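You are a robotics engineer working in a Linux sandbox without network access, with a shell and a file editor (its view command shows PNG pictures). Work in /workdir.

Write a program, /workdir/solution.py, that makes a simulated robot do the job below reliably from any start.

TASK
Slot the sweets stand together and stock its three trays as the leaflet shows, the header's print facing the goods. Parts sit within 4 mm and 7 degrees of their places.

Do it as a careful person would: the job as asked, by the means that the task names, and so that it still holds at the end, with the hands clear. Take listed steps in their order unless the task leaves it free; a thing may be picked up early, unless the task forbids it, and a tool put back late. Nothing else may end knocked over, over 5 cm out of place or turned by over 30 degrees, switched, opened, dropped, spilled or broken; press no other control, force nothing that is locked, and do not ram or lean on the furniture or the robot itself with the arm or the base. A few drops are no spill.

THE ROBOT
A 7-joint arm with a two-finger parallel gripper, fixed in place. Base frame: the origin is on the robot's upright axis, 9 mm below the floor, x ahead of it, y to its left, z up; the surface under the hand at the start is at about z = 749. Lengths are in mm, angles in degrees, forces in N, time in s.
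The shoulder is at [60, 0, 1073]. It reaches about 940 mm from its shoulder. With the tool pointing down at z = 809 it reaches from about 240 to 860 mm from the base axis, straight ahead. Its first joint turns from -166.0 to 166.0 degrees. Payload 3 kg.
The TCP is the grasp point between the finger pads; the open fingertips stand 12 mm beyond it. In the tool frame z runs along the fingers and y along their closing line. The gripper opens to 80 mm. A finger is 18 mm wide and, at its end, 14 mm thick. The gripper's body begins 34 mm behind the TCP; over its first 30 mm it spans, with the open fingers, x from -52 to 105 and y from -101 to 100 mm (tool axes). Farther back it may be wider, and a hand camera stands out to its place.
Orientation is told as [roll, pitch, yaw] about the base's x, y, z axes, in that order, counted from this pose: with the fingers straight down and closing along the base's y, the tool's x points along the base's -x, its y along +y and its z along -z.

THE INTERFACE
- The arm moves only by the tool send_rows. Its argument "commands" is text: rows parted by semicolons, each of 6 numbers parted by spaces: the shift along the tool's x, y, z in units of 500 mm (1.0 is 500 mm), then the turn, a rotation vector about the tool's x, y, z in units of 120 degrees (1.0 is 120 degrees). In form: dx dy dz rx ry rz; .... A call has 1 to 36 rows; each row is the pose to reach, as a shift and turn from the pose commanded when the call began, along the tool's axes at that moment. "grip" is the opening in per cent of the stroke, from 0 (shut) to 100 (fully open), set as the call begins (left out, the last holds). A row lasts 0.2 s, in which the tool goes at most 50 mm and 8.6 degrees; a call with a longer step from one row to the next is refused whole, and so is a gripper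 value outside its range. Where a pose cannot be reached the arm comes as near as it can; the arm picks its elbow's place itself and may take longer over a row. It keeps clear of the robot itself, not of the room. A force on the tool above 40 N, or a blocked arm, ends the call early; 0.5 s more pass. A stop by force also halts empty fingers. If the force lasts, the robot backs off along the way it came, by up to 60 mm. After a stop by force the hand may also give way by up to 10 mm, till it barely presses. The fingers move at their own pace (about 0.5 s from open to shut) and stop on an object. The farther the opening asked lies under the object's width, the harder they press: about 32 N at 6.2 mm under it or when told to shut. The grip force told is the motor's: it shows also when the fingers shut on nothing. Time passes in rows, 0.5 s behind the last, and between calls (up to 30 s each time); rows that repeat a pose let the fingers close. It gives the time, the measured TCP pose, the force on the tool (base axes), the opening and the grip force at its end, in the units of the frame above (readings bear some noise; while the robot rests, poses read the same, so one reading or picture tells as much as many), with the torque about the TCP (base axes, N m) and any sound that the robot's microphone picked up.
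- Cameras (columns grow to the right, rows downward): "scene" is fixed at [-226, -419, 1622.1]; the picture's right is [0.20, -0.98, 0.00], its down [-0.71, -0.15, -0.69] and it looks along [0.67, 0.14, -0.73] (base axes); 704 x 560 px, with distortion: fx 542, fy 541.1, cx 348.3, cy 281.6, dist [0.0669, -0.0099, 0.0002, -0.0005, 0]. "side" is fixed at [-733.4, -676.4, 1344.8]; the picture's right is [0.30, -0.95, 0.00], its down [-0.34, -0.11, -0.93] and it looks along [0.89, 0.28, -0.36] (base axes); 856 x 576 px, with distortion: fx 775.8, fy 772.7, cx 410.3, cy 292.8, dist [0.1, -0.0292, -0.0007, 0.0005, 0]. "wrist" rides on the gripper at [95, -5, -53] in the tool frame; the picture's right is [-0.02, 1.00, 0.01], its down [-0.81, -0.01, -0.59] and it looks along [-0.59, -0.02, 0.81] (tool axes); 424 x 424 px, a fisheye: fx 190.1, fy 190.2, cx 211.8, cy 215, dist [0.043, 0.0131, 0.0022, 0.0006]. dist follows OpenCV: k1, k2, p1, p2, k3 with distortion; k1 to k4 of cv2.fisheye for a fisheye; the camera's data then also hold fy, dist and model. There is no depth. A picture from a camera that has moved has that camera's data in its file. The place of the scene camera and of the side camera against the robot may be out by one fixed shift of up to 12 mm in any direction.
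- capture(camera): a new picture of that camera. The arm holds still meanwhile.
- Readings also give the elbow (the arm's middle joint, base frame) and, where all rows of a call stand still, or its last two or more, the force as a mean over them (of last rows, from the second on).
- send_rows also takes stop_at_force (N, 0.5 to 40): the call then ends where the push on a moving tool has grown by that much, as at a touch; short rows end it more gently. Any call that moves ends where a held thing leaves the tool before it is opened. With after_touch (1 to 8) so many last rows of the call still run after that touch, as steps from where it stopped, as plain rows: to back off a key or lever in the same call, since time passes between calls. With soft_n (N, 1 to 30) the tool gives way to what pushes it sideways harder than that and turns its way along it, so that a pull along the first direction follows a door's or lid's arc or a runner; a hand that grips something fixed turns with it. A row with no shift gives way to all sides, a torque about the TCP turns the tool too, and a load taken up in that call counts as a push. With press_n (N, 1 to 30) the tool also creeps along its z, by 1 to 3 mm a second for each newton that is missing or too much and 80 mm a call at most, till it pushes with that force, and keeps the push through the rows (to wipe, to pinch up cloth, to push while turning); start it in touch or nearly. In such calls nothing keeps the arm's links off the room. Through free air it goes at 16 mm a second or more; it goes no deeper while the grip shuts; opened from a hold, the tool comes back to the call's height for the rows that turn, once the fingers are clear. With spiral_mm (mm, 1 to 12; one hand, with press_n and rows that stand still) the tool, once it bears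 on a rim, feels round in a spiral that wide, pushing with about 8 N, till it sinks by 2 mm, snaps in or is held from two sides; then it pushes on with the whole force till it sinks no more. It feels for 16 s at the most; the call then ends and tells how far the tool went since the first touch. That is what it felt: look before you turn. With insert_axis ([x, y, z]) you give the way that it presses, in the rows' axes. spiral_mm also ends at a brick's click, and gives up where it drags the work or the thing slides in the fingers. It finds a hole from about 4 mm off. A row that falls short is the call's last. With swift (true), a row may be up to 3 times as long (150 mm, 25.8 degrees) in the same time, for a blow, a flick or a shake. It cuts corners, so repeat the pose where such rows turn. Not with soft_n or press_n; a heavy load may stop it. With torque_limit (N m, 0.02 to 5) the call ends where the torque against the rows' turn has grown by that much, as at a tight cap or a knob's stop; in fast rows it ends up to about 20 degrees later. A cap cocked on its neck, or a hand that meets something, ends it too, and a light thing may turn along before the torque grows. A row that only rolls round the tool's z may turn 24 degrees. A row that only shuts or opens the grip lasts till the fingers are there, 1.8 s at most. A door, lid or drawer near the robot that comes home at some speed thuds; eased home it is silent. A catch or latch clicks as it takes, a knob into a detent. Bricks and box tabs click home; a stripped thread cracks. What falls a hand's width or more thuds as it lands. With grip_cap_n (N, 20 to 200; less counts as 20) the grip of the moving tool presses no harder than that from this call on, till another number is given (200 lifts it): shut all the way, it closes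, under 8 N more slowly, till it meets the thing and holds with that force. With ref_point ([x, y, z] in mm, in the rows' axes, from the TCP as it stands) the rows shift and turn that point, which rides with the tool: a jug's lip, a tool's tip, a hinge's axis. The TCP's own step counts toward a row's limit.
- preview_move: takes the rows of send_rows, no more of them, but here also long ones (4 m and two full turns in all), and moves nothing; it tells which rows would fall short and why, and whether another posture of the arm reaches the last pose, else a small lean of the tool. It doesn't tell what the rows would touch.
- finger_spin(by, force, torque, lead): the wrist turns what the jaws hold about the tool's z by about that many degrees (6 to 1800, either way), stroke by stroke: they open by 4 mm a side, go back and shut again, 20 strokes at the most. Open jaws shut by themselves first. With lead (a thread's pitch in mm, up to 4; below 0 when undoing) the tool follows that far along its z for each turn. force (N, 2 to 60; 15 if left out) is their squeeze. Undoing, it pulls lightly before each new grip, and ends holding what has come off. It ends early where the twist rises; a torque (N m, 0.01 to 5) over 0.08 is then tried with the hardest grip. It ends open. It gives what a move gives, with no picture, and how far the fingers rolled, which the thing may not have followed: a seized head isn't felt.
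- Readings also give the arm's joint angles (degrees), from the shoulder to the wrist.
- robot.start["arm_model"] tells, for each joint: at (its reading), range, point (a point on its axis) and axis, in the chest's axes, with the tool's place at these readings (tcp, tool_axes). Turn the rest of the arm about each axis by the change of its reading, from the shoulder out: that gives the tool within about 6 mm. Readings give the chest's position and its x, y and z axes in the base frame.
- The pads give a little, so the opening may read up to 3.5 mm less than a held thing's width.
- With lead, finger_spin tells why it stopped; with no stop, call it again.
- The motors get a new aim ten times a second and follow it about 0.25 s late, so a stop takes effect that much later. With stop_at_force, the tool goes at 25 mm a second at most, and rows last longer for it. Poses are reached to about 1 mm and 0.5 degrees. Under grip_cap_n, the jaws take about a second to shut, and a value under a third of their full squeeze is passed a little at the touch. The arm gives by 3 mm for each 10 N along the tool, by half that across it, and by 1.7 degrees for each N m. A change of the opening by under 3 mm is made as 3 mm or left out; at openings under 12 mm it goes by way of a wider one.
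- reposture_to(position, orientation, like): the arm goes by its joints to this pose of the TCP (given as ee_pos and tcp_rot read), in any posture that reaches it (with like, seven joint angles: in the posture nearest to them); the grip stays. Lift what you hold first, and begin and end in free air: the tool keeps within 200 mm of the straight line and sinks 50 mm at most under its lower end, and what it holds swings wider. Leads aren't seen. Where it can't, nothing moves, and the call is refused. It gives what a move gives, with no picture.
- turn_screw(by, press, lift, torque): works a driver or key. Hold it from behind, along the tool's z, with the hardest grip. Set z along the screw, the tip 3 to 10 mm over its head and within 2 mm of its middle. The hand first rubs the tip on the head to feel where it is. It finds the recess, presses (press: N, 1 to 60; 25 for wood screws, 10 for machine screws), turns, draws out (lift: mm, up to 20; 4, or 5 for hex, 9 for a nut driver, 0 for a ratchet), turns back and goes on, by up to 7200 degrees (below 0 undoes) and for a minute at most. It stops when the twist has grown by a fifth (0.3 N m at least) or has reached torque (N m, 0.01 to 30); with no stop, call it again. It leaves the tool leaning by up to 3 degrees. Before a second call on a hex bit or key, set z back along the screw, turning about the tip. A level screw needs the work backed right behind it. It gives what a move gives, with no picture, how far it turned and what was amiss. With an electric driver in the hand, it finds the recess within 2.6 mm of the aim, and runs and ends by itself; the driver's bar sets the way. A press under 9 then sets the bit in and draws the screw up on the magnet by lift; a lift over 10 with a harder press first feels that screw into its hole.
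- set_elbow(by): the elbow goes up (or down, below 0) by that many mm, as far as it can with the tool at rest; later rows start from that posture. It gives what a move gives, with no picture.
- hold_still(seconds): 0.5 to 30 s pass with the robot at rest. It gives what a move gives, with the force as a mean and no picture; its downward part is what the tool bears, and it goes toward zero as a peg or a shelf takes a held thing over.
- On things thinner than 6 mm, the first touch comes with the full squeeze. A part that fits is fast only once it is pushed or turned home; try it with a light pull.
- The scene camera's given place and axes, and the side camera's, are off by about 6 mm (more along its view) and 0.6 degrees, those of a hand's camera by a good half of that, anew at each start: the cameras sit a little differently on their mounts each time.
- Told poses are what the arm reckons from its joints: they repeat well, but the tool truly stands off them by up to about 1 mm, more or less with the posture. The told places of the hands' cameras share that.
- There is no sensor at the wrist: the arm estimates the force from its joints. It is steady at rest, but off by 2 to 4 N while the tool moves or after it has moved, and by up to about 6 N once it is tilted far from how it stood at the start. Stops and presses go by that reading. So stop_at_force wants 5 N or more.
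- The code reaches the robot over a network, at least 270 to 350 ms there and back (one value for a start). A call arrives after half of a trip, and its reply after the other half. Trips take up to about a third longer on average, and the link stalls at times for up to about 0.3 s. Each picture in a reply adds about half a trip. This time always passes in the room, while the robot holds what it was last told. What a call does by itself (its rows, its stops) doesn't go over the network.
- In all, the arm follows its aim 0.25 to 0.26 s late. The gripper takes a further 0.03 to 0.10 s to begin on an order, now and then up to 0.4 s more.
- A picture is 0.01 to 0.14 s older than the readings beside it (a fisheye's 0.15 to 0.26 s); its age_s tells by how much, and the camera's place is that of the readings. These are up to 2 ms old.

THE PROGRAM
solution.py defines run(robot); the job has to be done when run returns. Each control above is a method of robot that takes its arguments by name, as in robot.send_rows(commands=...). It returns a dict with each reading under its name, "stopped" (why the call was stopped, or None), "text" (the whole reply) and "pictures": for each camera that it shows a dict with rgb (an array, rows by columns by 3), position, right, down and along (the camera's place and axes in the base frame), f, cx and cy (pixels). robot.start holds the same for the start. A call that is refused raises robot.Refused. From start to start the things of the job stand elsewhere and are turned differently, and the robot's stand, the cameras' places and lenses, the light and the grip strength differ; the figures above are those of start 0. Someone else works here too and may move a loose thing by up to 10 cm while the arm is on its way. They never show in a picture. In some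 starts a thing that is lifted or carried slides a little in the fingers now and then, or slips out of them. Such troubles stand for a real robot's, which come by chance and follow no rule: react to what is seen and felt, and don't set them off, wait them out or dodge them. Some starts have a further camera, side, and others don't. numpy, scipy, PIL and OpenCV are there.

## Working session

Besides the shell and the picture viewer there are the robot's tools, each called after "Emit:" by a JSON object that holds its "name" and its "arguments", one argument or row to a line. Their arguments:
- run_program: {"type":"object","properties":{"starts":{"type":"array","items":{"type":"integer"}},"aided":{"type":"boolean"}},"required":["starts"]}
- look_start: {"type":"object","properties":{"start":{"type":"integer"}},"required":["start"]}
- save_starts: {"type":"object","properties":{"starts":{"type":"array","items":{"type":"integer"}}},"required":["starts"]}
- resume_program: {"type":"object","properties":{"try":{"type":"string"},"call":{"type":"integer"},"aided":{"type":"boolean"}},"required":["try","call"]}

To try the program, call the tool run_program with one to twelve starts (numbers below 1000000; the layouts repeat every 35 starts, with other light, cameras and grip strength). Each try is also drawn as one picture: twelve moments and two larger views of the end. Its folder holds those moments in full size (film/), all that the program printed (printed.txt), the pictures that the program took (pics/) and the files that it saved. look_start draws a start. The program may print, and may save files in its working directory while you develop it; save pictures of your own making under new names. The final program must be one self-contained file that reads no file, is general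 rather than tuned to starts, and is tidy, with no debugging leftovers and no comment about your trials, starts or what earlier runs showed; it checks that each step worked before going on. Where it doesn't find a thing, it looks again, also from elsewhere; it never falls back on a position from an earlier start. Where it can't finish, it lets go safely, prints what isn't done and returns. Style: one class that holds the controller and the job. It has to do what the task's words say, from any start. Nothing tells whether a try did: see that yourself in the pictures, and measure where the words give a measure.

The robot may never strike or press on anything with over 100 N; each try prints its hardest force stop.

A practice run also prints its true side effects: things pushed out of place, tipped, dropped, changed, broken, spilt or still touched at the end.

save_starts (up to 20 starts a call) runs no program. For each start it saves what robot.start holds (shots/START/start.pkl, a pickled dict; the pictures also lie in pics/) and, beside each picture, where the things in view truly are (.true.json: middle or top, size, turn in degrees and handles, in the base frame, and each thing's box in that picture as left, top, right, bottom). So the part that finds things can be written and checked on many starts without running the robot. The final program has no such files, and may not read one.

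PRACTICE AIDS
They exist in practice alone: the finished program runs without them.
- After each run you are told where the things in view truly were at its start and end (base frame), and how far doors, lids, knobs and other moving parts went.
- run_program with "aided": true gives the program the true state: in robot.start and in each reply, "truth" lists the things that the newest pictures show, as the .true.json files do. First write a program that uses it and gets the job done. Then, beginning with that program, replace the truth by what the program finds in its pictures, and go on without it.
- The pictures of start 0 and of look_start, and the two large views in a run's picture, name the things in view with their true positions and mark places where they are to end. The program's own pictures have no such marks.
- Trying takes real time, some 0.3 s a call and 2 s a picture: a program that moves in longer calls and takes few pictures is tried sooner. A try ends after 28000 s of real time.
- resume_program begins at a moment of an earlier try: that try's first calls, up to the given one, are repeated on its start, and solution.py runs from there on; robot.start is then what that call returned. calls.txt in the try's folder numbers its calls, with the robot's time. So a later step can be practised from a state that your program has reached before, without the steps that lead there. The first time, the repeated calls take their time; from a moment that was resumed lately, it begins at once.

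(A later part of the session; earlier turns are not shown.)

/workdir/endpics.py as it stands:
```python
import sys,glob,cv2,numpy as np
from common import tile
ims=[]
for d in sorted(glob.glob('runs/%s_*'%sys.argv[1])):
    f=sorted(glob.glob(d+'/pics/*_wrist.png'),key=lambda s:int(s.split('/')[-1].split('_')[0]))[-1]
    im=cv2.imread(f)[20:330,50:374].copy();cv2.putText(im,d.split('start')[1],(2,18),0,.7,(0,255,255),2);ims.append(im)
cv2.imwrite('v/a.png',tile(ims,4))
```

```bash
cd /workdir && sort -k4 -n /tmp/mem.log | tail -2; python3 endpics.py 069; cat pp.py pv.py; ls runs/069_start287 runs/069_start287/pics | head -40; cat off.py
```

```text
19:54:09 Mem: 3984 2569 1246 13 440 1415
19:54:12 Mem: 3984 2646 1168 13 440 1338
"""camera places of an unaided run's pictures, with call numbers"""
import sys,glob,json
d=glob.glob('runs/'+sys.argv[1])[0];a,b=map(int,sys.argv[2:4])
C=[int(l.split()[0]) for l in open(d+'/calls.txt') if 'capture' in l]
N=sorted(int(f.split('/')[-1].split('_')[0]) for f in glob.glob(d+'/pics/*_wrist.png'))[1:]
print(' | '.join('%d/%d %s'%(c,n,' '.join('%d'%v for v in json.load(open(d+'/pics/%03d_wrist.json'%n))['position'])) for c,n in zip(C,N) if a<=c<=b))
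import cv2,sys,glob
from common import tile
ims=[]
for a in sys.argv[1:]:
    if '_' in a: d=a;continue
    im=cv2.imread('runs/%s/pics/%03d_wrist.png'%(d,int(a)))[70:370,62:362].copy();cv2.putText(im,d[-3:]+' '+a,(2,18),0,.6,(0,255,255),2);ims.append(im)
cv2.imwrite('v/a.png',tile(ims,4))
runs/069_start287:
calls.txt
film
film.png
pics
printed.txt
solution.py

runs/069_start287/pics:
000_scene.json
000_scene.png
000_side.json
000_side.png
000_wrist.json
000_wrist.png
005_wrist.json
005_wrist.png
009_wrist.json
009_wrist.png
012_wrist.json
012_wrist.png
016_wrist.json
016_wrist.png
020_wrist.json
020_wrist.png
024_wrist.json
024_wrist.png
029_wrist.json
029_wrist.png
036_wrist.json
036_wrist.png
040_wrist.json
040_wrist.png
044_wrist.json
044_wrist.png
047_wrist.json
047_wrist.png
051_wrist.json
051_wrist.png
055_wrist.json
from devrun import *
from common import tile,truth
def overlay(S,view,parts=None,f=2,crop=None,gain=1):
    im=cv2.resize(np.asarray(view.lens['rgb'])[...,::-1],None,fx=f,fy=f,interpolation=cv2.INTER_CUBIC)
    im=np.clip(im*float(gain),0,255).astype(np.uint8)
    for p in (S.parts if parts is None else parts):
        P,_=S.edges(view,p,S.parts)
        for x,y in np.round((S.pixels(view,P)+.5)*f-.5).astype(int): im[y,x]=(0,255,0) if p is not S.held else (255,255,0)
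    if crop: im=im[crop[1]*f:crop[3]*f,crop[0]*f:crop[2]*f].copy()
    cv2.putText(im,str(view.n),(0,15),0,.6,(0,255,255),2)
    return im
def save(ims,n): cv2.imwrite('/workdir/v/a.png',tile(ims,n))
def looks(d):
    at(d,0);return [x[1] for x in CACHE[sorted(glob.glob('/workdir/runs/'+d+'*'))[0]][0] if x[0]=='look']
def peaks(S,v,part,a,b,w,th=6):
    """edge positions along a line a..b in the part's frame, averaged over +-w"""
    a,b=np.array(a,float),np.array(b,float);n=int(norm(b-a)*20);L=np.linspace(a,b,n);P=L[None]+np.linspace(-1,1,9)[:,None,None]*np.array(w)
    p=sample(v.rgb,S.pixels(v,carried(S.sized(part.pose),P)),cv2.INTER_CUBIC).mean(0)
    from scipy.ndimage import gaussian_filter1d as G;from scipy.signal import find_peaks
    g=norm(G(p,3,axis=0,order=1),axis=1)*20;k=find_peaks(g,height=th*3,distance=14)[0];ax=abs(b-a).argmax()
    return L[k,ax].round(2).tolist()
def zoom(d,n,f=5,w=55):
    S,v=at(d,n);c=S.pixels(v,S.held.pose[None,:3,3])[0].astype(int).clip(w,424-w)
    return overlay(S,v,f=f,crop=(c[0]-w,c[1]-w,c[0]+w,c[1]+w),gain=1.2)
def why(S,p,pose,sel=lambda w:True,play=6):
    R=S.relief(1,p);how=HANDLING[p.shape]
    for w in how.holds:
        for a in list(how.twins)[:2]:
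            if not sel(w): continue
            T=pose@turn(a*Z)@S.offset(*w.place)@w.pose;P=S.bulk(T,max(12.5,w.width*S.scale+play))
            c,r=(P[:,:2]+ROOM+.5).astype(int).T;o=R.heights[r,c]-P[:,2]+S.table+1;k=o.argmax()
            print('     ',a,show(w.pose@FINGERS_DOWN)[2:],'strain %.1f'%S.strain(T),S.stance(T).round()[[0,3,4,5]],'lift %.1f'%o[k],carried(inv(T),P[k]).round())
def track(d,names=('board','tray')):
    """changes of the true places during an aided run"""
    L=read(sorted(glob.glob('/workdir/runs/'+d+'*'))[0]+'/log.pkl');seen=set()
    for n,(m,k,o) in enumerate(L):
        for t in o.get('truth') or []:
            key=(t['name'],tuple(t['centre']),t['yaw'],t['tilt'],tuple(t['foot_top_z']))
            if key not in seen and any(x in t['name'] for x in names):
                seen.add(key)
                if n>30: print(n,*key)
def log(d): at(d,0);return CACHE[sorted(glob.glob('/workdir/runs/'+d+'*'))[0]][1].L
def calls(d,a,b):
    for n,(m,k,o) in list(enumerate(log(d)))[a:b]:
        print(n,m[:4],{x:y for x,y in k.items() if x not in('commands','camera')},*([] if m=='capture' else [o['ee_pos'],o['tcp_rot'],o['ft_force'],o['width'],(o['stopped'] or '')[:30]]))
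def true(d,n,name): return [(t['centre'],t['yaw'],t['tilt']) for t in log(d)[n][2].get('truth',[]) if name in t['name']]
def mark(d,n):
    at(d,0);return blank(Record(n=n),[x for x in CACHE[sorted(glob.glob('/workdir/runs/'+d+'*'))[0]][0] if x[0]=='mark' and x[1]>=n][0][2])
```

View /workdir/runs/069_start287/film.png

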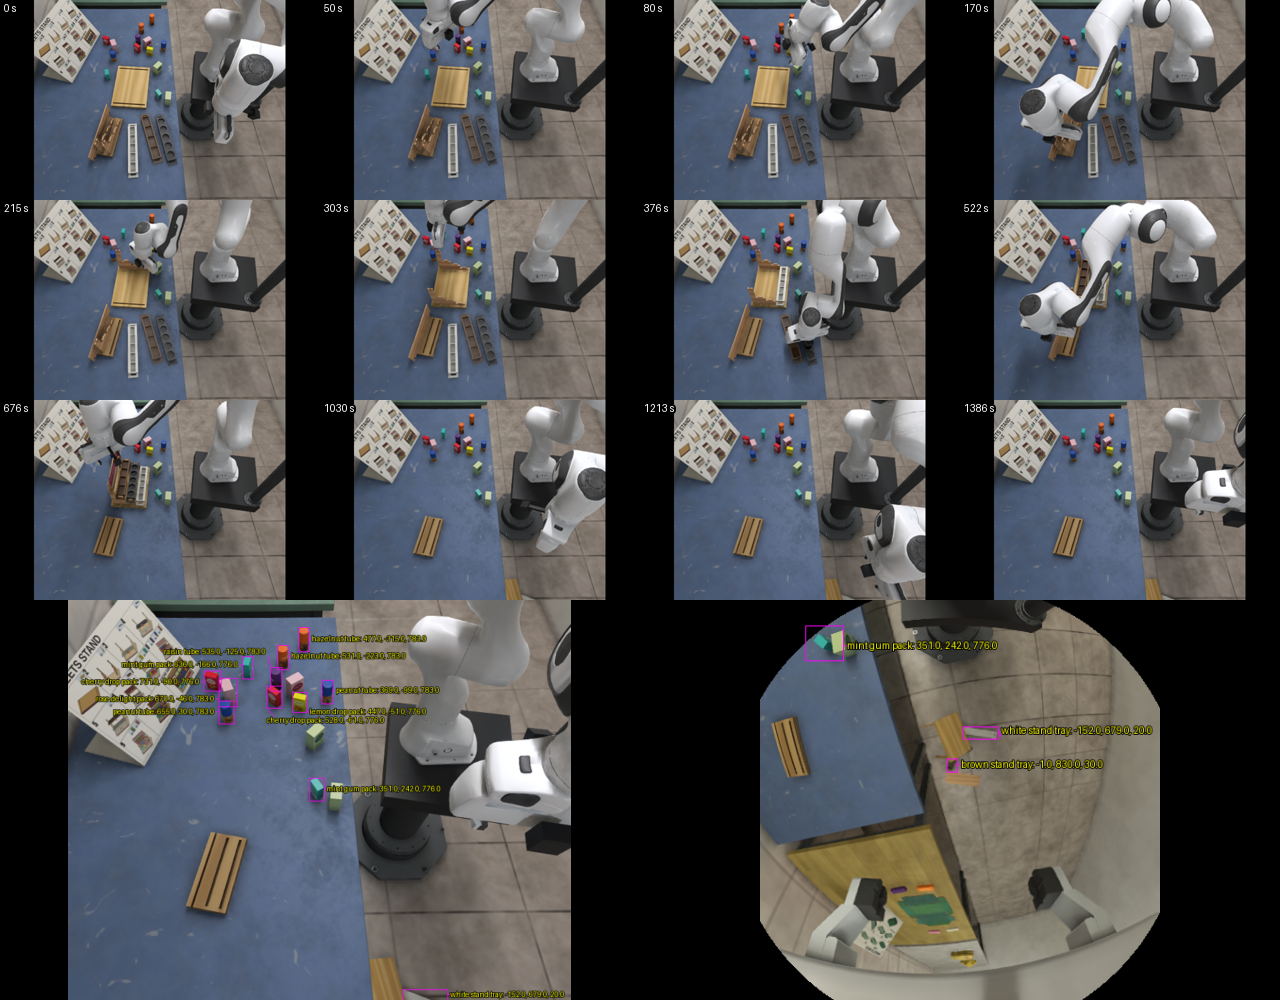

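```bash
cd /workdir && cp v/a.png v/end069.png; sed -n 170,400p runs/069_start287/calls.txt | cut -c1-150 | awk '{printf "%s\n",$0}' | head -20; python3 pp.py 069_start287 150 420
```

```text
170 427.6 s send_rows
171 428.0 s capture
172 430.1 s send_rows
173 430.4 s capture
174 434.1 s send_rows
175 436.2 s send_rows
176 438.4 s send_rows
177 442.6 s send_rows
178 445.0 s send_rows
179 445.4 s capture
180 448.0 s send_rows
181 449.9 s send_rows
182 450.2 s capture
183 453.8 s send_rows
184 454.2 s capture
185 457.8 s send_rows
186 459.7 s send_rows
187 462.6 s send_rows
188 464.9 s send_rows
189 469.4 s send_rows
152/182 500 120 909 | 155/185 509 119 894 | 157/187 508 120 884 | 164/195 442 285 1089 | 167/198 460 103 1090 | 171/203 385 420 897 | 173/205 384 419 857 | 179/212 546 147 936 | 182/215 555 147 920 | 184/217 556 148 912 | 191/225 443 286 1089 | 194/228 460 101 1089 | 198/232 594 444 933 | 202/237 661 468 1071 | 205/240 531 462 1071 | 208/243 507 566 1070 | 212/248 594 443 933 | 216/252 661 468 1070 | 219/255 530 461 1071 | 222/258 507 565 1071 | 226/263 594 444 933 | 233/270 564 261 1082 | 236/273 573 262 1062 | 238/275 573 261 1053 | 240/278 573 260 1046 | 243/281 573 258 1033 | 246/284 572 257 1034 | 258/297 622 152 1089 | 261/300 496 192 1088 | 264/303 512 297 1089 | 268/308 536 342 1127 | 271/311 466 261 1127 | 274/314 492 157 1127 | 277/317 592 118 1127 | 280/320 681 178 1127 | 283/323 684 285 1127 | 287/328 446 -147 1167 | 290/331 473 7 1168 | 293/334 441 161 1167 | 296/337 352 292 1167 | 299/340 220 381 1168 | 302/343 67 413 1167 | 306/348 467 312 1127 | 309/351 396 229 1127 | 312/354 423 125 1128 | 315/357 522 86 1127 | 318/360 611 147 1128 | 321/363 613 255 1127 | 325/368 591 150 1056 | 331/374 585 157 1083 | 335/378 614 160 1071 | 338/381 489 197 1071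 | 341/384 503 301 1072 | 344/388 446 -148 1168 | 347/391 473 7 1168 | 350/394 441 161 1167 | 353/397 351 292 1168 | 356/400 221 380 1167 | 359/403 68 414 1168 | 364/409 156 503 1070 | 367/412 67 407 1070 | 370/415 -21 464 1071 | 374/419 -52 507 1127 | 377/422 -9 409 1127 | 380/425 97 388 1127 | 383/429 175 464 1127 | 386/432 157 569 1127 | 389/435 60 616 1127 | 393/439 66 413 1167 | 396/442 220 381 1167 | 399/445 352 293 1167 | 402/448 440 162 1167 | 405/451 473 7 1167 | 408/455 447 -148 1167 | 411/458 577 -274 1167 | 414/461 642 -60 1167 | 417/464 623 162 1168 | 420/467 521 361 1167
```

```bash
cd /workdir && python3 pv.py 069_start287 232 237 240 263 270 273 278 284 297 300 303 308 368 374 378 381 384 388 394 403; sed -n 320,366p runs/069_start287/calls.txt | tr '\n' ';'
```

```text
320 821.2 s send_rows;321 821.8 s capture;322 840.6 s send_rows;323 845.8 s send_rows;324 847.1 s send_rows;325 847.5 s capture;326 851.3 s send_rows;327 853.5 s send_rows;328 855.6 s send_rows;329 857.6 s send_rows;330 859.0 s send_rows;331 859.4 s capture;332 863.2 s send_rows;333 865.7 s send_rows;334 868.4 s send_rows;335 868.9 s capture;336 874.2 s send_rows;337 876.9 s send_rows;338 877.4 s capture;339 881.7 s send_rows;340 884.4 s send_rows;341 884.9 s capture;342 920.0 s send_rows;343 921.3 s send_rows;344 921.7 s capture;345 924.6 s send_rows;346 925.9 s send_rows;347 926.3 s capture;348 929.3 s send_rows;349 930.6 s send_rows;350 931.0 s capture;351 933.9 s send_rows;352 935.2 s send_rows;353 935.6 s capture;354 938.6 s send_rows;355 939.9 s send_rows;356 940.3 s capture;357 943.2 s send_rows;358 944.5 s send_rows;359 944.8 s capture;360 975.7 s send_rows;361 978.2 s send_rows;362 982.8 s send_rows;363 984.1 s send_rows;364 984.5 s capture;365 989.4 s send_rows;366 990.6 s send_rows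;
```

View /workdir/v/a.png

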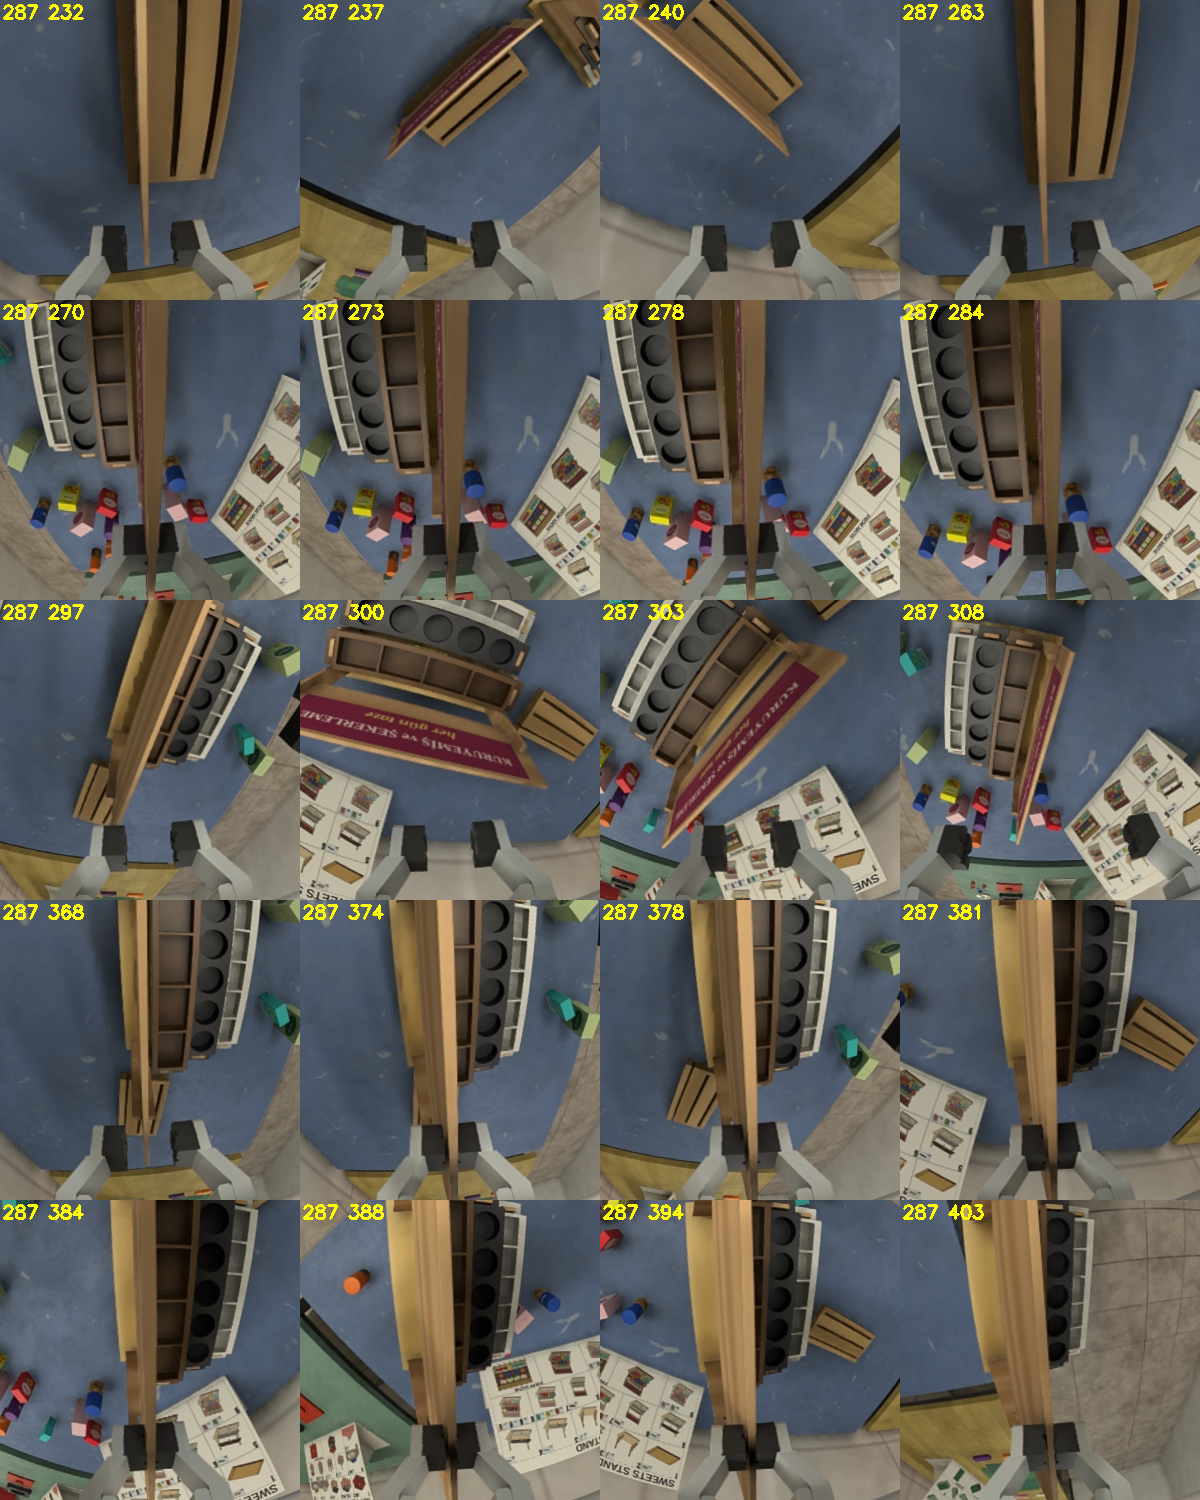

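View /workdir/v/end069.png

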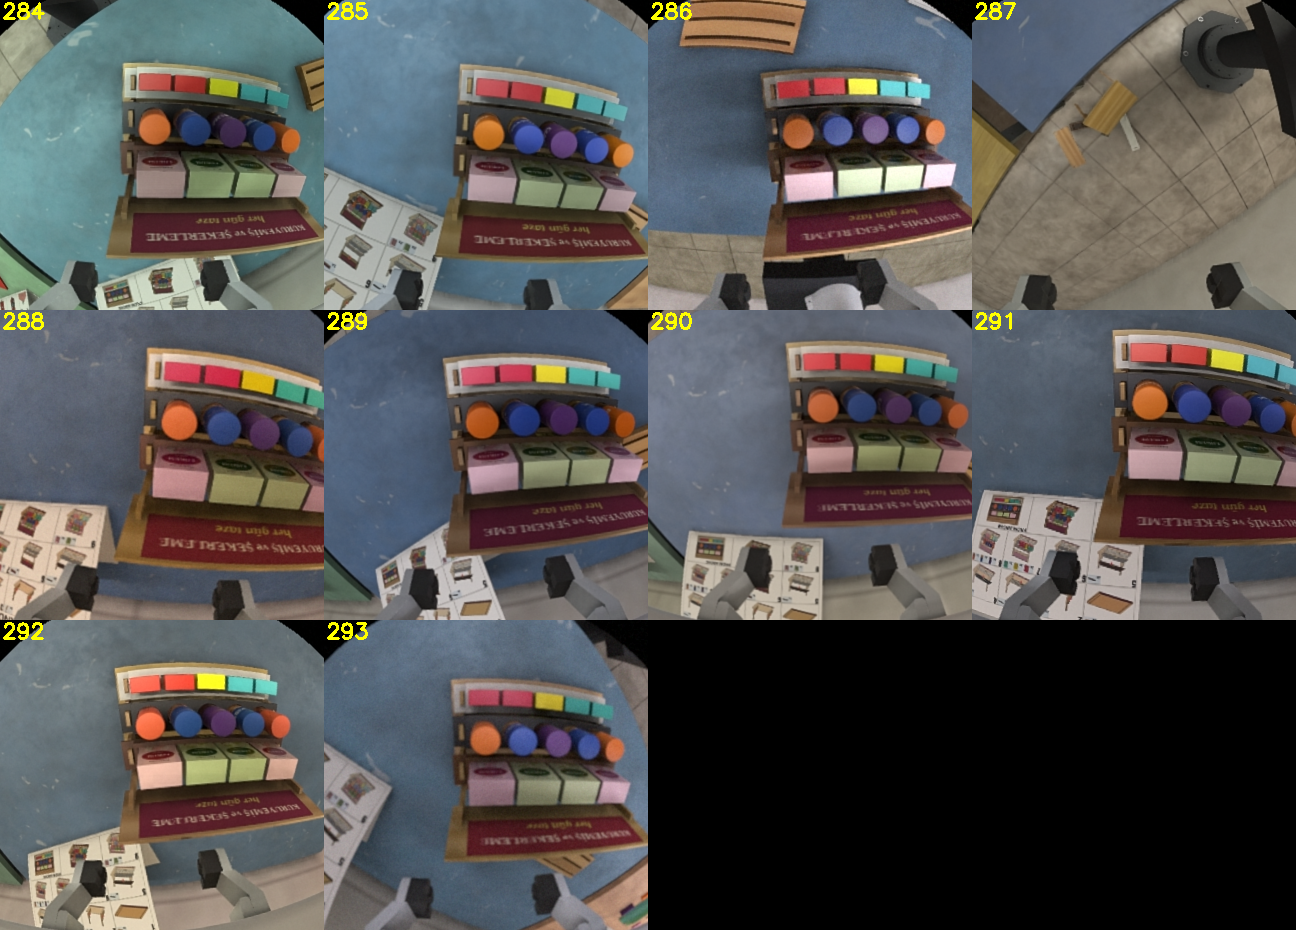

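```bash
cd /workdir && cat devrun.py stub_full.py stub_res.py stub_pr.py; cat tm.py rep.sh
```

```text
"""dev harness: logs the calls, traces the fits, keeps checkpoints"""
import sys,pickle,time,traceback,copy,glob,os
sys.path.insert(0,'/workdir')
import numpy as np,cv2,sol
np.set_printoptions(suppress=True)
from sol import *
import warnings;warnings.filterwarnings('ignore',message='Gimbal')
def show(T): return np.r_[T[:3,3],Rotation.from_matrix(T[:3,:3]).as_euler('xyz',degrees=True)].round(1).tolist()
def strip(r):
    r=dict(r)
    if r.get('pictures'): r['pictures']={k:{**v,'rgb':cv2.imencode('.png',np.asarray(v['rgb']))[1]} for k,v in r['pictures'].items()}
    return r
def dress(r):
    r=dict(r)
    if r.get('pictures'): r['pictures']={k:{**v,'rgb':cv2.imdecode(v['rgb'],1)} for k,v in r['pictures'].items()}
    return r
class Log:
    def __init__(s,r): s.r=r;s.start=r.start;s.Refused=r.Refused;s.f=open('log.pkl','wb');s.n=0;pickle.dump(('start',{},strip(r.start)),s.f)
    def __getattr__(s,m):
        def call(**k):
            o=getattr(s.r,m)(**k);s.n+=1;pickle.dump((m,k,strip(o)),s.f);s.f.flush()
            if m not in('capture','set_elbow') and (o['stopped'] and k.get('stop_at_force')!=10 or 'out of reach' in o['text'] or 'sound' in o['text'] or 'spiral_mm' in k):
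                print('  !%d'%s.n,o['ft_force'],[l.replace('the force on the tool changed by as much as was asked','F').split('; the commanded')[0] for l in o['text'].split('\n') if l.split(':')[0] not in KNOWN])
            return o
        return call
KNOWN={'t','ee_pos','tcp_rot','ft_force','ft_torque','width','finger_force','joint angles','elbow','chest position','chest axes',"joints allow a turn about the tool's z of"}
def read(f):
    L=[];f=open(f,'rb')
    try:
        while 1:L.append(pickle.load(f))
    except (EOFError,pickle.UnpicklingError): return L
class End(BaseException):pass
class Replay:
    class Refused(Exception):pass
    def __init__(s,d,n=0): s.L=read(d+'/log.pkl');s.start=dress(s.L[0][2]);s.n=n
    def __getattr__(s,m):
        def call(**k):
            s.n+=1
            if s.n>=len(s.L): raise End
            if m=='capture':
                while s.L[s.n][0]!=m: s.S.reading=s.L[s.n][2];s.n+=1
            elif s.L[s.n][0]=='capture': s.n-=1;return s.S.reading
            return dress(s.L[s.n][2])
        return call
ALL=dict(SHAPES,base=BASE,rack=RACK,leaflet=LEAFLET)
class P(pickle.Pickler):
    def persistent_id(s,o):
        for k,v in ALL.items():
            if o is v: return k
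        for k,v in enumerate(TIERS):
            if o is v: return k
class U(pickle.Unpickler):
    def persistent_load(s,k): return TIERS[k] if isinstance(k,int) else ALL[k]
import io
def freeze(o): b=io.BytesIO();P(b).dump(o);return b.getvalue()
def thaw(b): return U(io.BytesIO(b)).load()
class Dev(SweetsStand):
    quiet=True;store=None
    def state(s): return freeze({k:({a:b for a,b in v.items() if a!='pictures'} if k=='reading' else v) for k,v in s.__dict__.items() if k not in('robot','store')})
    def look(s,*a,**k):
        v=super().look(*a,**k);v.n=s.robot.n
        if s.store: pickle.dump(('look',v.n,s.state()),s.store);s.store.flush()
        return v
    def mark(s,name):
        print('== %s @%d t=%.0f cpu=%.0f'%(name,s.robot.n,s.reading['t'],time.process_time()))
        if s.store: pickle.dump(('mark',s.robot.n,s.state()),s.store);s.store.flush()
    def survey(s):
        super().survey();s.quiet=False;s.mark('surveyed')
    def add_part(s,step):
        s.mark(step[0][0]);super().add_part(step)
    def grasp(s,p):
        T=p.part.pose@p.hold
        print('   plan',p.part.name,'cost %.1f open %d/%d rise %.1f'%(p.cost,p.opening-p.width,p.release-p.width,p.rise),show(p.hold@FINGERS_DOWN),s.stance(T).round().tolist());super().grasp(p)
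    def sight_held(s,v):
        g=s.grip;super().sight_held(v)
        if s.grip is not g: print('   SLID',v.n,amount(s.grip@inv(g)).round(1).tolist())
    def move_aside(s,p,*a):
        o=super().move_aside(p,*a);print('ASIDE',p.name,o);return o
    def unwind(s): print('UNWIND',s.reading['joint angles']);super().unwind()
    def strays(s,*a):
        g=super().strays(*a)
        if g: print('GONE',[(x[0].name,x[0].pose[:2,3].round().tolist()) for x in g],s.robot.n)
        return g
    def find_loose(s,*a):
        n=len(s.parts);o=super().find_loose(*a)
        if s.area: print('FOUND',o,[(p.name,show(p.pose)) for p in s.parts[n:]])
        return o
    def fit(s,groups,views,*a,**k):
        old=[g[0].pose for g in groups];q=super().fit(groups,views,*a,**k)
        if not s.quiet and sys._getframe(1).f_code.co_name in('fit_stand','sight','pick') and (min(q)<.7 or norm((old[0]-groups[0][0].pose)[:3,3])>1.5):
            print('   fit',sys._getframe(1).f_code.co_name,[v.n for v in views][-3:],'; '.join('%s q%.2f %s'%(g[0].name,x,amount(inv(o)@g[0].pose).round(1).tolist()) for g,o,x in zip(groups,old,q)))
        return q
def blank(robot,st):
    S=Dev.__new__(Dev);S.__init__(Record(start=pickle.load(open('/workdir/shots/0/start.pkl','rb'))));S.__dict__.update(thaw(st));S.robot=robot
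    return S
def at(d,n):
    """offline: the state just before picture n, and that picture"""
    d=sorted(glob.glob('/workdir/runs/'+d+'*'))[0]
    if d not in CACHE: CACHE[d]=(read(d+'/states.pkl'),Replay(d))
    st,r=CACHE[d];k,n,b=[x for x in st if x[0]=='look' and x[1]>=n][0]
    r.n=n-1;S=blank(r,b);r.S=S;S.quiet=True;return S,S.look(**r.L[n][1])
CACHE={}
def begin(robot,resume=None):
    r=Log(robot)
    if resume:
        S=blank(r,[x for x in read('/workdir/runs/%s/states.pkl'%resume[0]) if x[0]=='mark' and x[1]==resume[1]][0][2])
        if 'ee_pos' in robot.start: S.reading=robot.start
    else: S=Dev(r)
    S.store=open('states.pkl','wb');return S
import sys; sys.path.insert(0,'/workdir')
from devrun import *
def run(robot):
    S=begin(robot)
    sys.stdout=open('out.txt','w',buffering=1)
    try:
        S.run();S.mark('END')
    except Exception: print('FAILED',traceback.format_exc()[-900:])
import sys; sys.path.insert(0,'/workdir')
from devrun import *
MORE=1
CASES=[('041_start11',249),('030_start186',210),('026_start31',254),('026_start32',179),('030_start219',211),('041_start14',217),('022_start16',166),('030_start185',204),('030_start190',227),('026_start26',202),('026_start33',200),('041_start5',282),('041_start27',256)]
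def run(robot):
    r=robot.start
    def far(c):
        L=read('/workdir/runs/%s/log.pkl'%c[0])[:c[1]+1]
        return norm(np.subtract([x[2] for x in L if 'ee_pos' in x[2]][-1]['ee_pos'],r['ee_pos']))
    assert min(map(far,CASES))<3
    S=begin(robot,min(CASES,key=far))
    sys.stdout=open('out.txt','w',buffering=1);S.quiet=False
    n=len(S.stand())+MORE;adv=Dev.advance
    def advance(s):
        if len(s.stand())>=n: raise End
        adv(s)
    Dev.advance=advance
    try: S.build()
    except End: pass
    except Exception: print('FAILED',traceback.format_exc()[-900:])
    S.mark('END')
import sys; sys.path.insert(0,'/workdir')
from devrun import *
CASES=[('063_start256',88),('062_start247',112),('063_start257',126)]
def run(robot):
    r=robot.start
    def far(c):
        L=read('/workdir/runs/%s/log.pkl'%c[0])[:c[1]]
        return norm(np.subtract([x[2] for x in L if 'ee_pos' in x[2]][-1]['ee_pos'],r['ee_pos']))
    c=min(CASES,key=far);print(c,far(c),r['ft_force'])
    S=blank(Log(robot),[x for x in read('/workdir/runs/%s/states.pkl'%c[0]) if x[0]=='look' and x[1]==c[1]][0][2]);S.reading=r
    S.store=open('states.pkl','wb');S.quiet=False
    try:
        S.sight_held(S.look());plan=S.task;part=S.held
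        S.release(plan.release);part.pose,part.seat=S.base.pose@plan.seat,plan.seat
        S.press_home(part,plan.seat);S.straighten();print('SEATED',part.seat is not None)
    except Exception: print('FAILED',traceback.format_exc()[-900:])
"""true end places against the drawing: best rigid+scale fit, worst residual"""
import numpy as np,sys,itertools
from scipy.optimize import least_squares
def check(tag,P):
    P=np.array(P,float).reshape(16,3);c=P[:2,:2].mean(0);b=P[14,:2]-P[2,:2];a=np.arctan2(b[1],b[0]);s=np.linalg.norm(P[0,:2]-P[1,:2])/244
    R=lambda a:np.array([[np.cos(a),-np.sin(a)],[np.sin(a),np.cos(a)]])
    L=(P[:,:2]-c)@R(a)/s
    xs=[0,0,-66]+[-66]*5+[-14]*6+[38,38];zs=[94,94,40.5]+[65]*5+[70.5]+[103]*5+[100.5,132.5]
    ys=[np.sign(L[0,1])*122,np.sign(L[1,1])*122]+[round(y/45)*45 for y in L[2:15,1]]+[np.sign(L[15,1])*84]
    M=np.c_[xs,ys,zs]
    f=lambda p:(np.c_[M[:,:2]*p[3]@R(p[2]).T+p[:2],M[:,2]*p[3]+p[4]]-P)
    p=least_squares(lambda p:f(p).ravel(),[*c,a,s,740]).x;e=np.linalg.norm(f(p),axis=1)
    print(tag,'worst %.1f mm (#%d) z %.1f'%(e.max(),e.argmax(),abs(f(p)[:,2]).max()),'small',ys[3:8],'tubes',ys[9:14])
for l in sys.stdin:
    t,*v=l.split();check(t,v)
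# brief report of a batch
for d in runs/$1_start*; do echo "## $d steps $(grep -c '^== ' $d/out.txt) misses $(grep -c 'gate.*False' $d/out.txt) $(grep -E "= END|Not done|stocked" $d/out.txt)"
grep -E "Setback|GONE|FOUND .*\[.+\]|ends|leant|ASIDE|draw|Error|Refused|sound|reach$2" $d/out.txt | cut -c1-170 | uniq -c | head -${3:-14}; done
```

```bash
cd /workdir
python3 pp.py 069_start291 170 460
```

```text
171/203 461 466 882 | 173/205 461 467 872 | 180/213 290 553 1076 | 183/216 436 426 1077 | 187/220 125 636 883 | 189/222 124 636 842 | 195/229 490 498 926 | 198/232 496 503 912 | 200/234 494 506 902 | 207/242 292 554 1077 | 210/245 436 426 1077 | 214/249 431 683 917 | 221/257 307 716 1051 | 224/260 313 722 1037 | 226/262 310 723 1031 | 234/271 495 555 1026 | 237/274 497 553 1026 | 241/279 498 553 1024 | 245/283 498 550 1024 | 249/287 500 549 1024 | 253/292 500 549 1024 | 257/296 499 550 1024 | 261/300 499 550 1024 | 265/305 505 545 1024 | 268/308 500 549 1026 | 272/312 503 550 1025 | 276/317 503 547 1024 | 279/320 500 549 1027 | 283/324 499 552 1024 | 287/328 502 547 1023 | 291/333 502 551 1023 | 294/336 502 549 1025 | 298/340 498 552 1024 | 302/344 500 548 1023 | 306/349 503 550 1023 | 310/353 500 549 1024 | 314/357 497 554 1023 | 318/361 501 548 1023 | 322/366 503 551 1024 | 326/370 500 548 1025 | 329/373 499 551 1026 | 333/377 516 558 1055 | 336/380 381 527 1056 | 339/384 339 631 1055 | 342/387 495 546 1075 | 345/390 499 551 1059 | 347/392 498 552 1049 | 349/394 498 552 1043 | 352/397 499 553 1025 | 356/402 500 551 1022 | 360/406 499 552 1022 | 364/410 501 552 1024 | 368/414 500 553 1023 | 371/417 500 552 1024 | 375/422 498 556 1024 | 379/426 502 551 1024 | 382/429 498 553 1027 | 386/433 499 554 1022 | 390/437 500 551 1023 | 394/442 497 554 1023 | 398/446 500 551 1023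 | 402/450 501 553 1023 | 406/454 500 552 1025 | 409/457 498 553 1027 | 412/461 498 555 1027 | 416/465 496 557 1022 | 420/469 502 551 1022 | 427/476 528 528 1024 | 431/480 524 531 1034 | 435/485 521 534 1036 | 439/489 524 532 1034 | 442/492 524 534 1030 | 445/495 524 532 1029 | 449/499 524 536 1028 | 453/503 516 538 1039 | 457/508 521 533 1040
```

```bash
cd /workdir && python3 pv.py 069_start291 249 257 260 262 271 274 279 373 377 380 384 387 390 394 397 469 476 480 503 508
```

```text
(no output)
```

View /workdir/v/a.png

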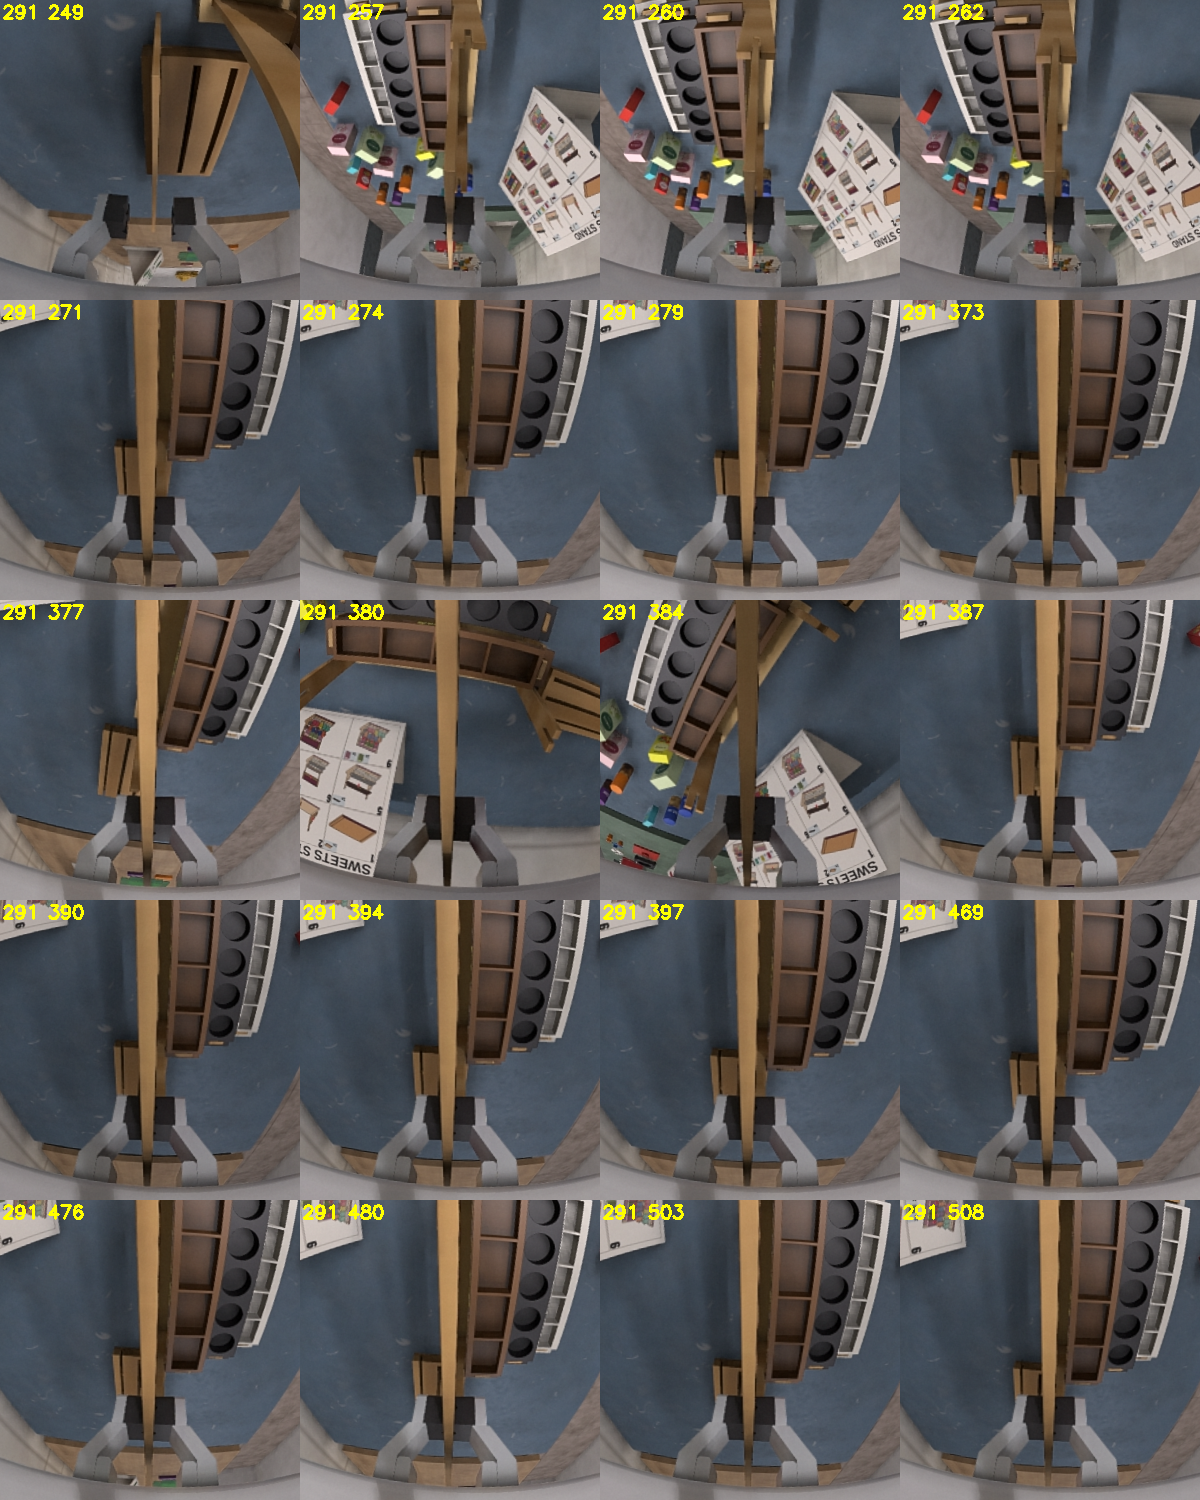

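```bash
cd /workdir && cat t35.py stub_238.py; cat build.sh; grep -n "print(" src/*.py | cut -c1-200
```

```text
from off import *
import json
def view(S,d,n):
    lens=json.load(open('runs/%s/pics/%03d_wrist.json'%(d,n)));lens['rgb']=cv2.imread('runs/%s/pics/%03d_wrist.png'%(d,n))[...,::-1]
    S.robot=Record(n=n,capture=lambda camera:{'pictures':{'wrist':lens}});return S.look()
def make():
    S=mark('026_start28',397);d='058_start238'
    V=[view(S,d,n) for n in (488,491,494,497,500,504)]
    old=S.scale
    B=shift(394.5,443,S.table)@turn(44*Z)
    for p in S.stand(): p.pose=B@p.seat
    print(S.fit([S.stand()],V,(10,10,0,0,0,3),WIDE,rig=RIG),S.scale,old,S.table,show(S.base.pose))
    print(S.fit([[S.leaflet]],V,(15,15,15,2,4,2),WIDE))
    print(S.fit([[S.rack]],V,(15,15,0,0,0,8),WIDE))
    S.parts=[p for p in S.parts if p.seat is not None or p.name not in GOODS]
    S.find_top=lambda p:None
    print(S.missing(LOOSE));S.find_loose(V[:3],np.array([530,597,S.table]),300)
    S.find_loose(V+[view(S,d,n) for n in (440,419)]);del S.find_top
    return S,V
if __name__=='__main__':
    S,V=make();open('s238.pkl','wb').write(S.state())
    p=S.spare('peanut tube')[0];print(show(inv(S.base.pose)@p.pose),(inv(S.base.pose)@p.pose)[:3,2].round(2))
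    why(S,p,p.pose,lambda w:w.cost>=15 and abs(w.pose[2,2])<.9 and w.place[2]<50) if 0 else None
    print(S.plan(p,p.pose))
    points = carried(S.sized(p.pose), skin(p.shape.boxes, 6))
    top = shift(*points.mean(0)[:2], points[:, 2].max()) @ turn(heading(p.pose[:3, 2]) * Z)
    R=[S.relief(m,p) for m in (1,3,7)]
    print(len(S.presses(R,[top@shift(x) for x in (0,18,-18)])),S.area.find_simplex(top[:2,3]))
    out=[]
    for x in (0,25,-25):
      for yaw in range(0,360,15):
        for lean in range(-60,61,12):
          for roll in (-30,-20,-10,0,10,20,30):
            T=shift(z=2)@top@shift(x)@turn(yaw*Z)@turn(lean*Y)@turn(roll*X)@FINGERS_DOWN@shift(z=-TIP-3)
            if S.strain(T)<np.inf and S.strain(shift(z=65)@T)<np.inf: out.append((round(S.overlap(R[0],S.bulk(T,12.5))),x,yaw,lean,roll,S.stance(T).round()[[0,3,4,5]].tolist(),round(S.strain(T),1)))
    for o in sorted(out)[:15]: print(o)
    print(sum(o[0]<=0 for o in out))
import sys; sys.path.insert(0,'/workdir')
from devrun import *
def run(robot):
    S=blank(Log(robot),open('/workdir/s238.pkl','rb').read())
    S.reading=r=robot.start;S.note_tool(told_pose(r));S.store=open('states.pkl','wb')
    S.mount=inv(S.tool)@camera_pose(S.robot.capture(camera='wrist')['pictures']['wrist'])
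    sys.stdout=open('out.txt','w',buffering=1);S.quiet=False
    adv=Dev.advance;first=[1]
    def advance(s):
        if first: first.pop();s.parts.remove(s.spare('peanut tube')[0]);s.take_stock(np.array([549,495,740.]))
        if not s.spare('peanut tube') and not s.missing(LOOSE): raise End
        adv(s)
    Dev.advance=advance
    try: S.build()
    except End: pass
    except Exception: print('FAILED',traceback.format_exc()[-900:])
    S.mark('END')
cat src/*.py > sol.py
grep -v 'print("   ' sol.py > final.py
python3 -c "import sol,final"
src/e_find.py:52:        print("   sheet", round(quality, 2))
src/e_find.py:114:        print("   print", round(front, 2), round(back, 2))
src/e_find.py:159:        print("   fallen", [(part.name, round(quality, 2)) for quality, part in tries])
src/e_find.py:210:            print("   slotted", [round(one[0], 2) for one in tries])
src/e_find.py:232:        print("   top", marked.mean().round(2), plain.mean().round(2), len(marked))
src/f_handle.py:87:        print("   width", self.reading["width"], round(plan.width, 1), self.reading["finger_force"])
src/f_handle.py:186:        print("   gate", entry.gate.point[1:], nudge.round(1), self.passed(entry), (-self.gap(entry) @ self.base.pose[:3, :3]).round(1), "stop" if self.reading["stopped"] else self
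src/f_handle.py:243:        print("   off", amount(about(inv(self.base.pose @ seat), part.pose @ inv(self.base.pose @ seat @ plan.twin))).round(1), self.reading["ft_force"])
src/f_handle.py:248:            print("   ends", (ends[:, 2] - level[2, 3]).round(1))
src/f_handle.py:277:                print("   press", force, self.stance(pose).round(), (self.tool - pose)[:3, 3].round(1), self.reading["ft_force"])
src/f_handle.py:295:            print("   sits", part.name, np.round([f[0] for f in fits], 2), error.round(1), (tilt(part.pose[:3, 2]) @ self.base.pose[:3, :3]).round(1)[:2])
src/f_handle.py:327:                print("   leant", round(lean, 1))
src/f_handle.py:407:            print("   out", self.stance(pose).round(), way[:2, 3].round(), room.max().round())
src/f_handle.py:438:        print("   effort", round(bound + 22))
src/f_handle.py:451:            print("   draw", amount(inv(centre) @ best @ centre).round(), round(bound))
src/f_handle.py:578:                print(f"Setback: {setback}")
src/f_handle.py:597:            print("Not done: " + ", ".join(left) if left else "The stand is built and stocked.")
```

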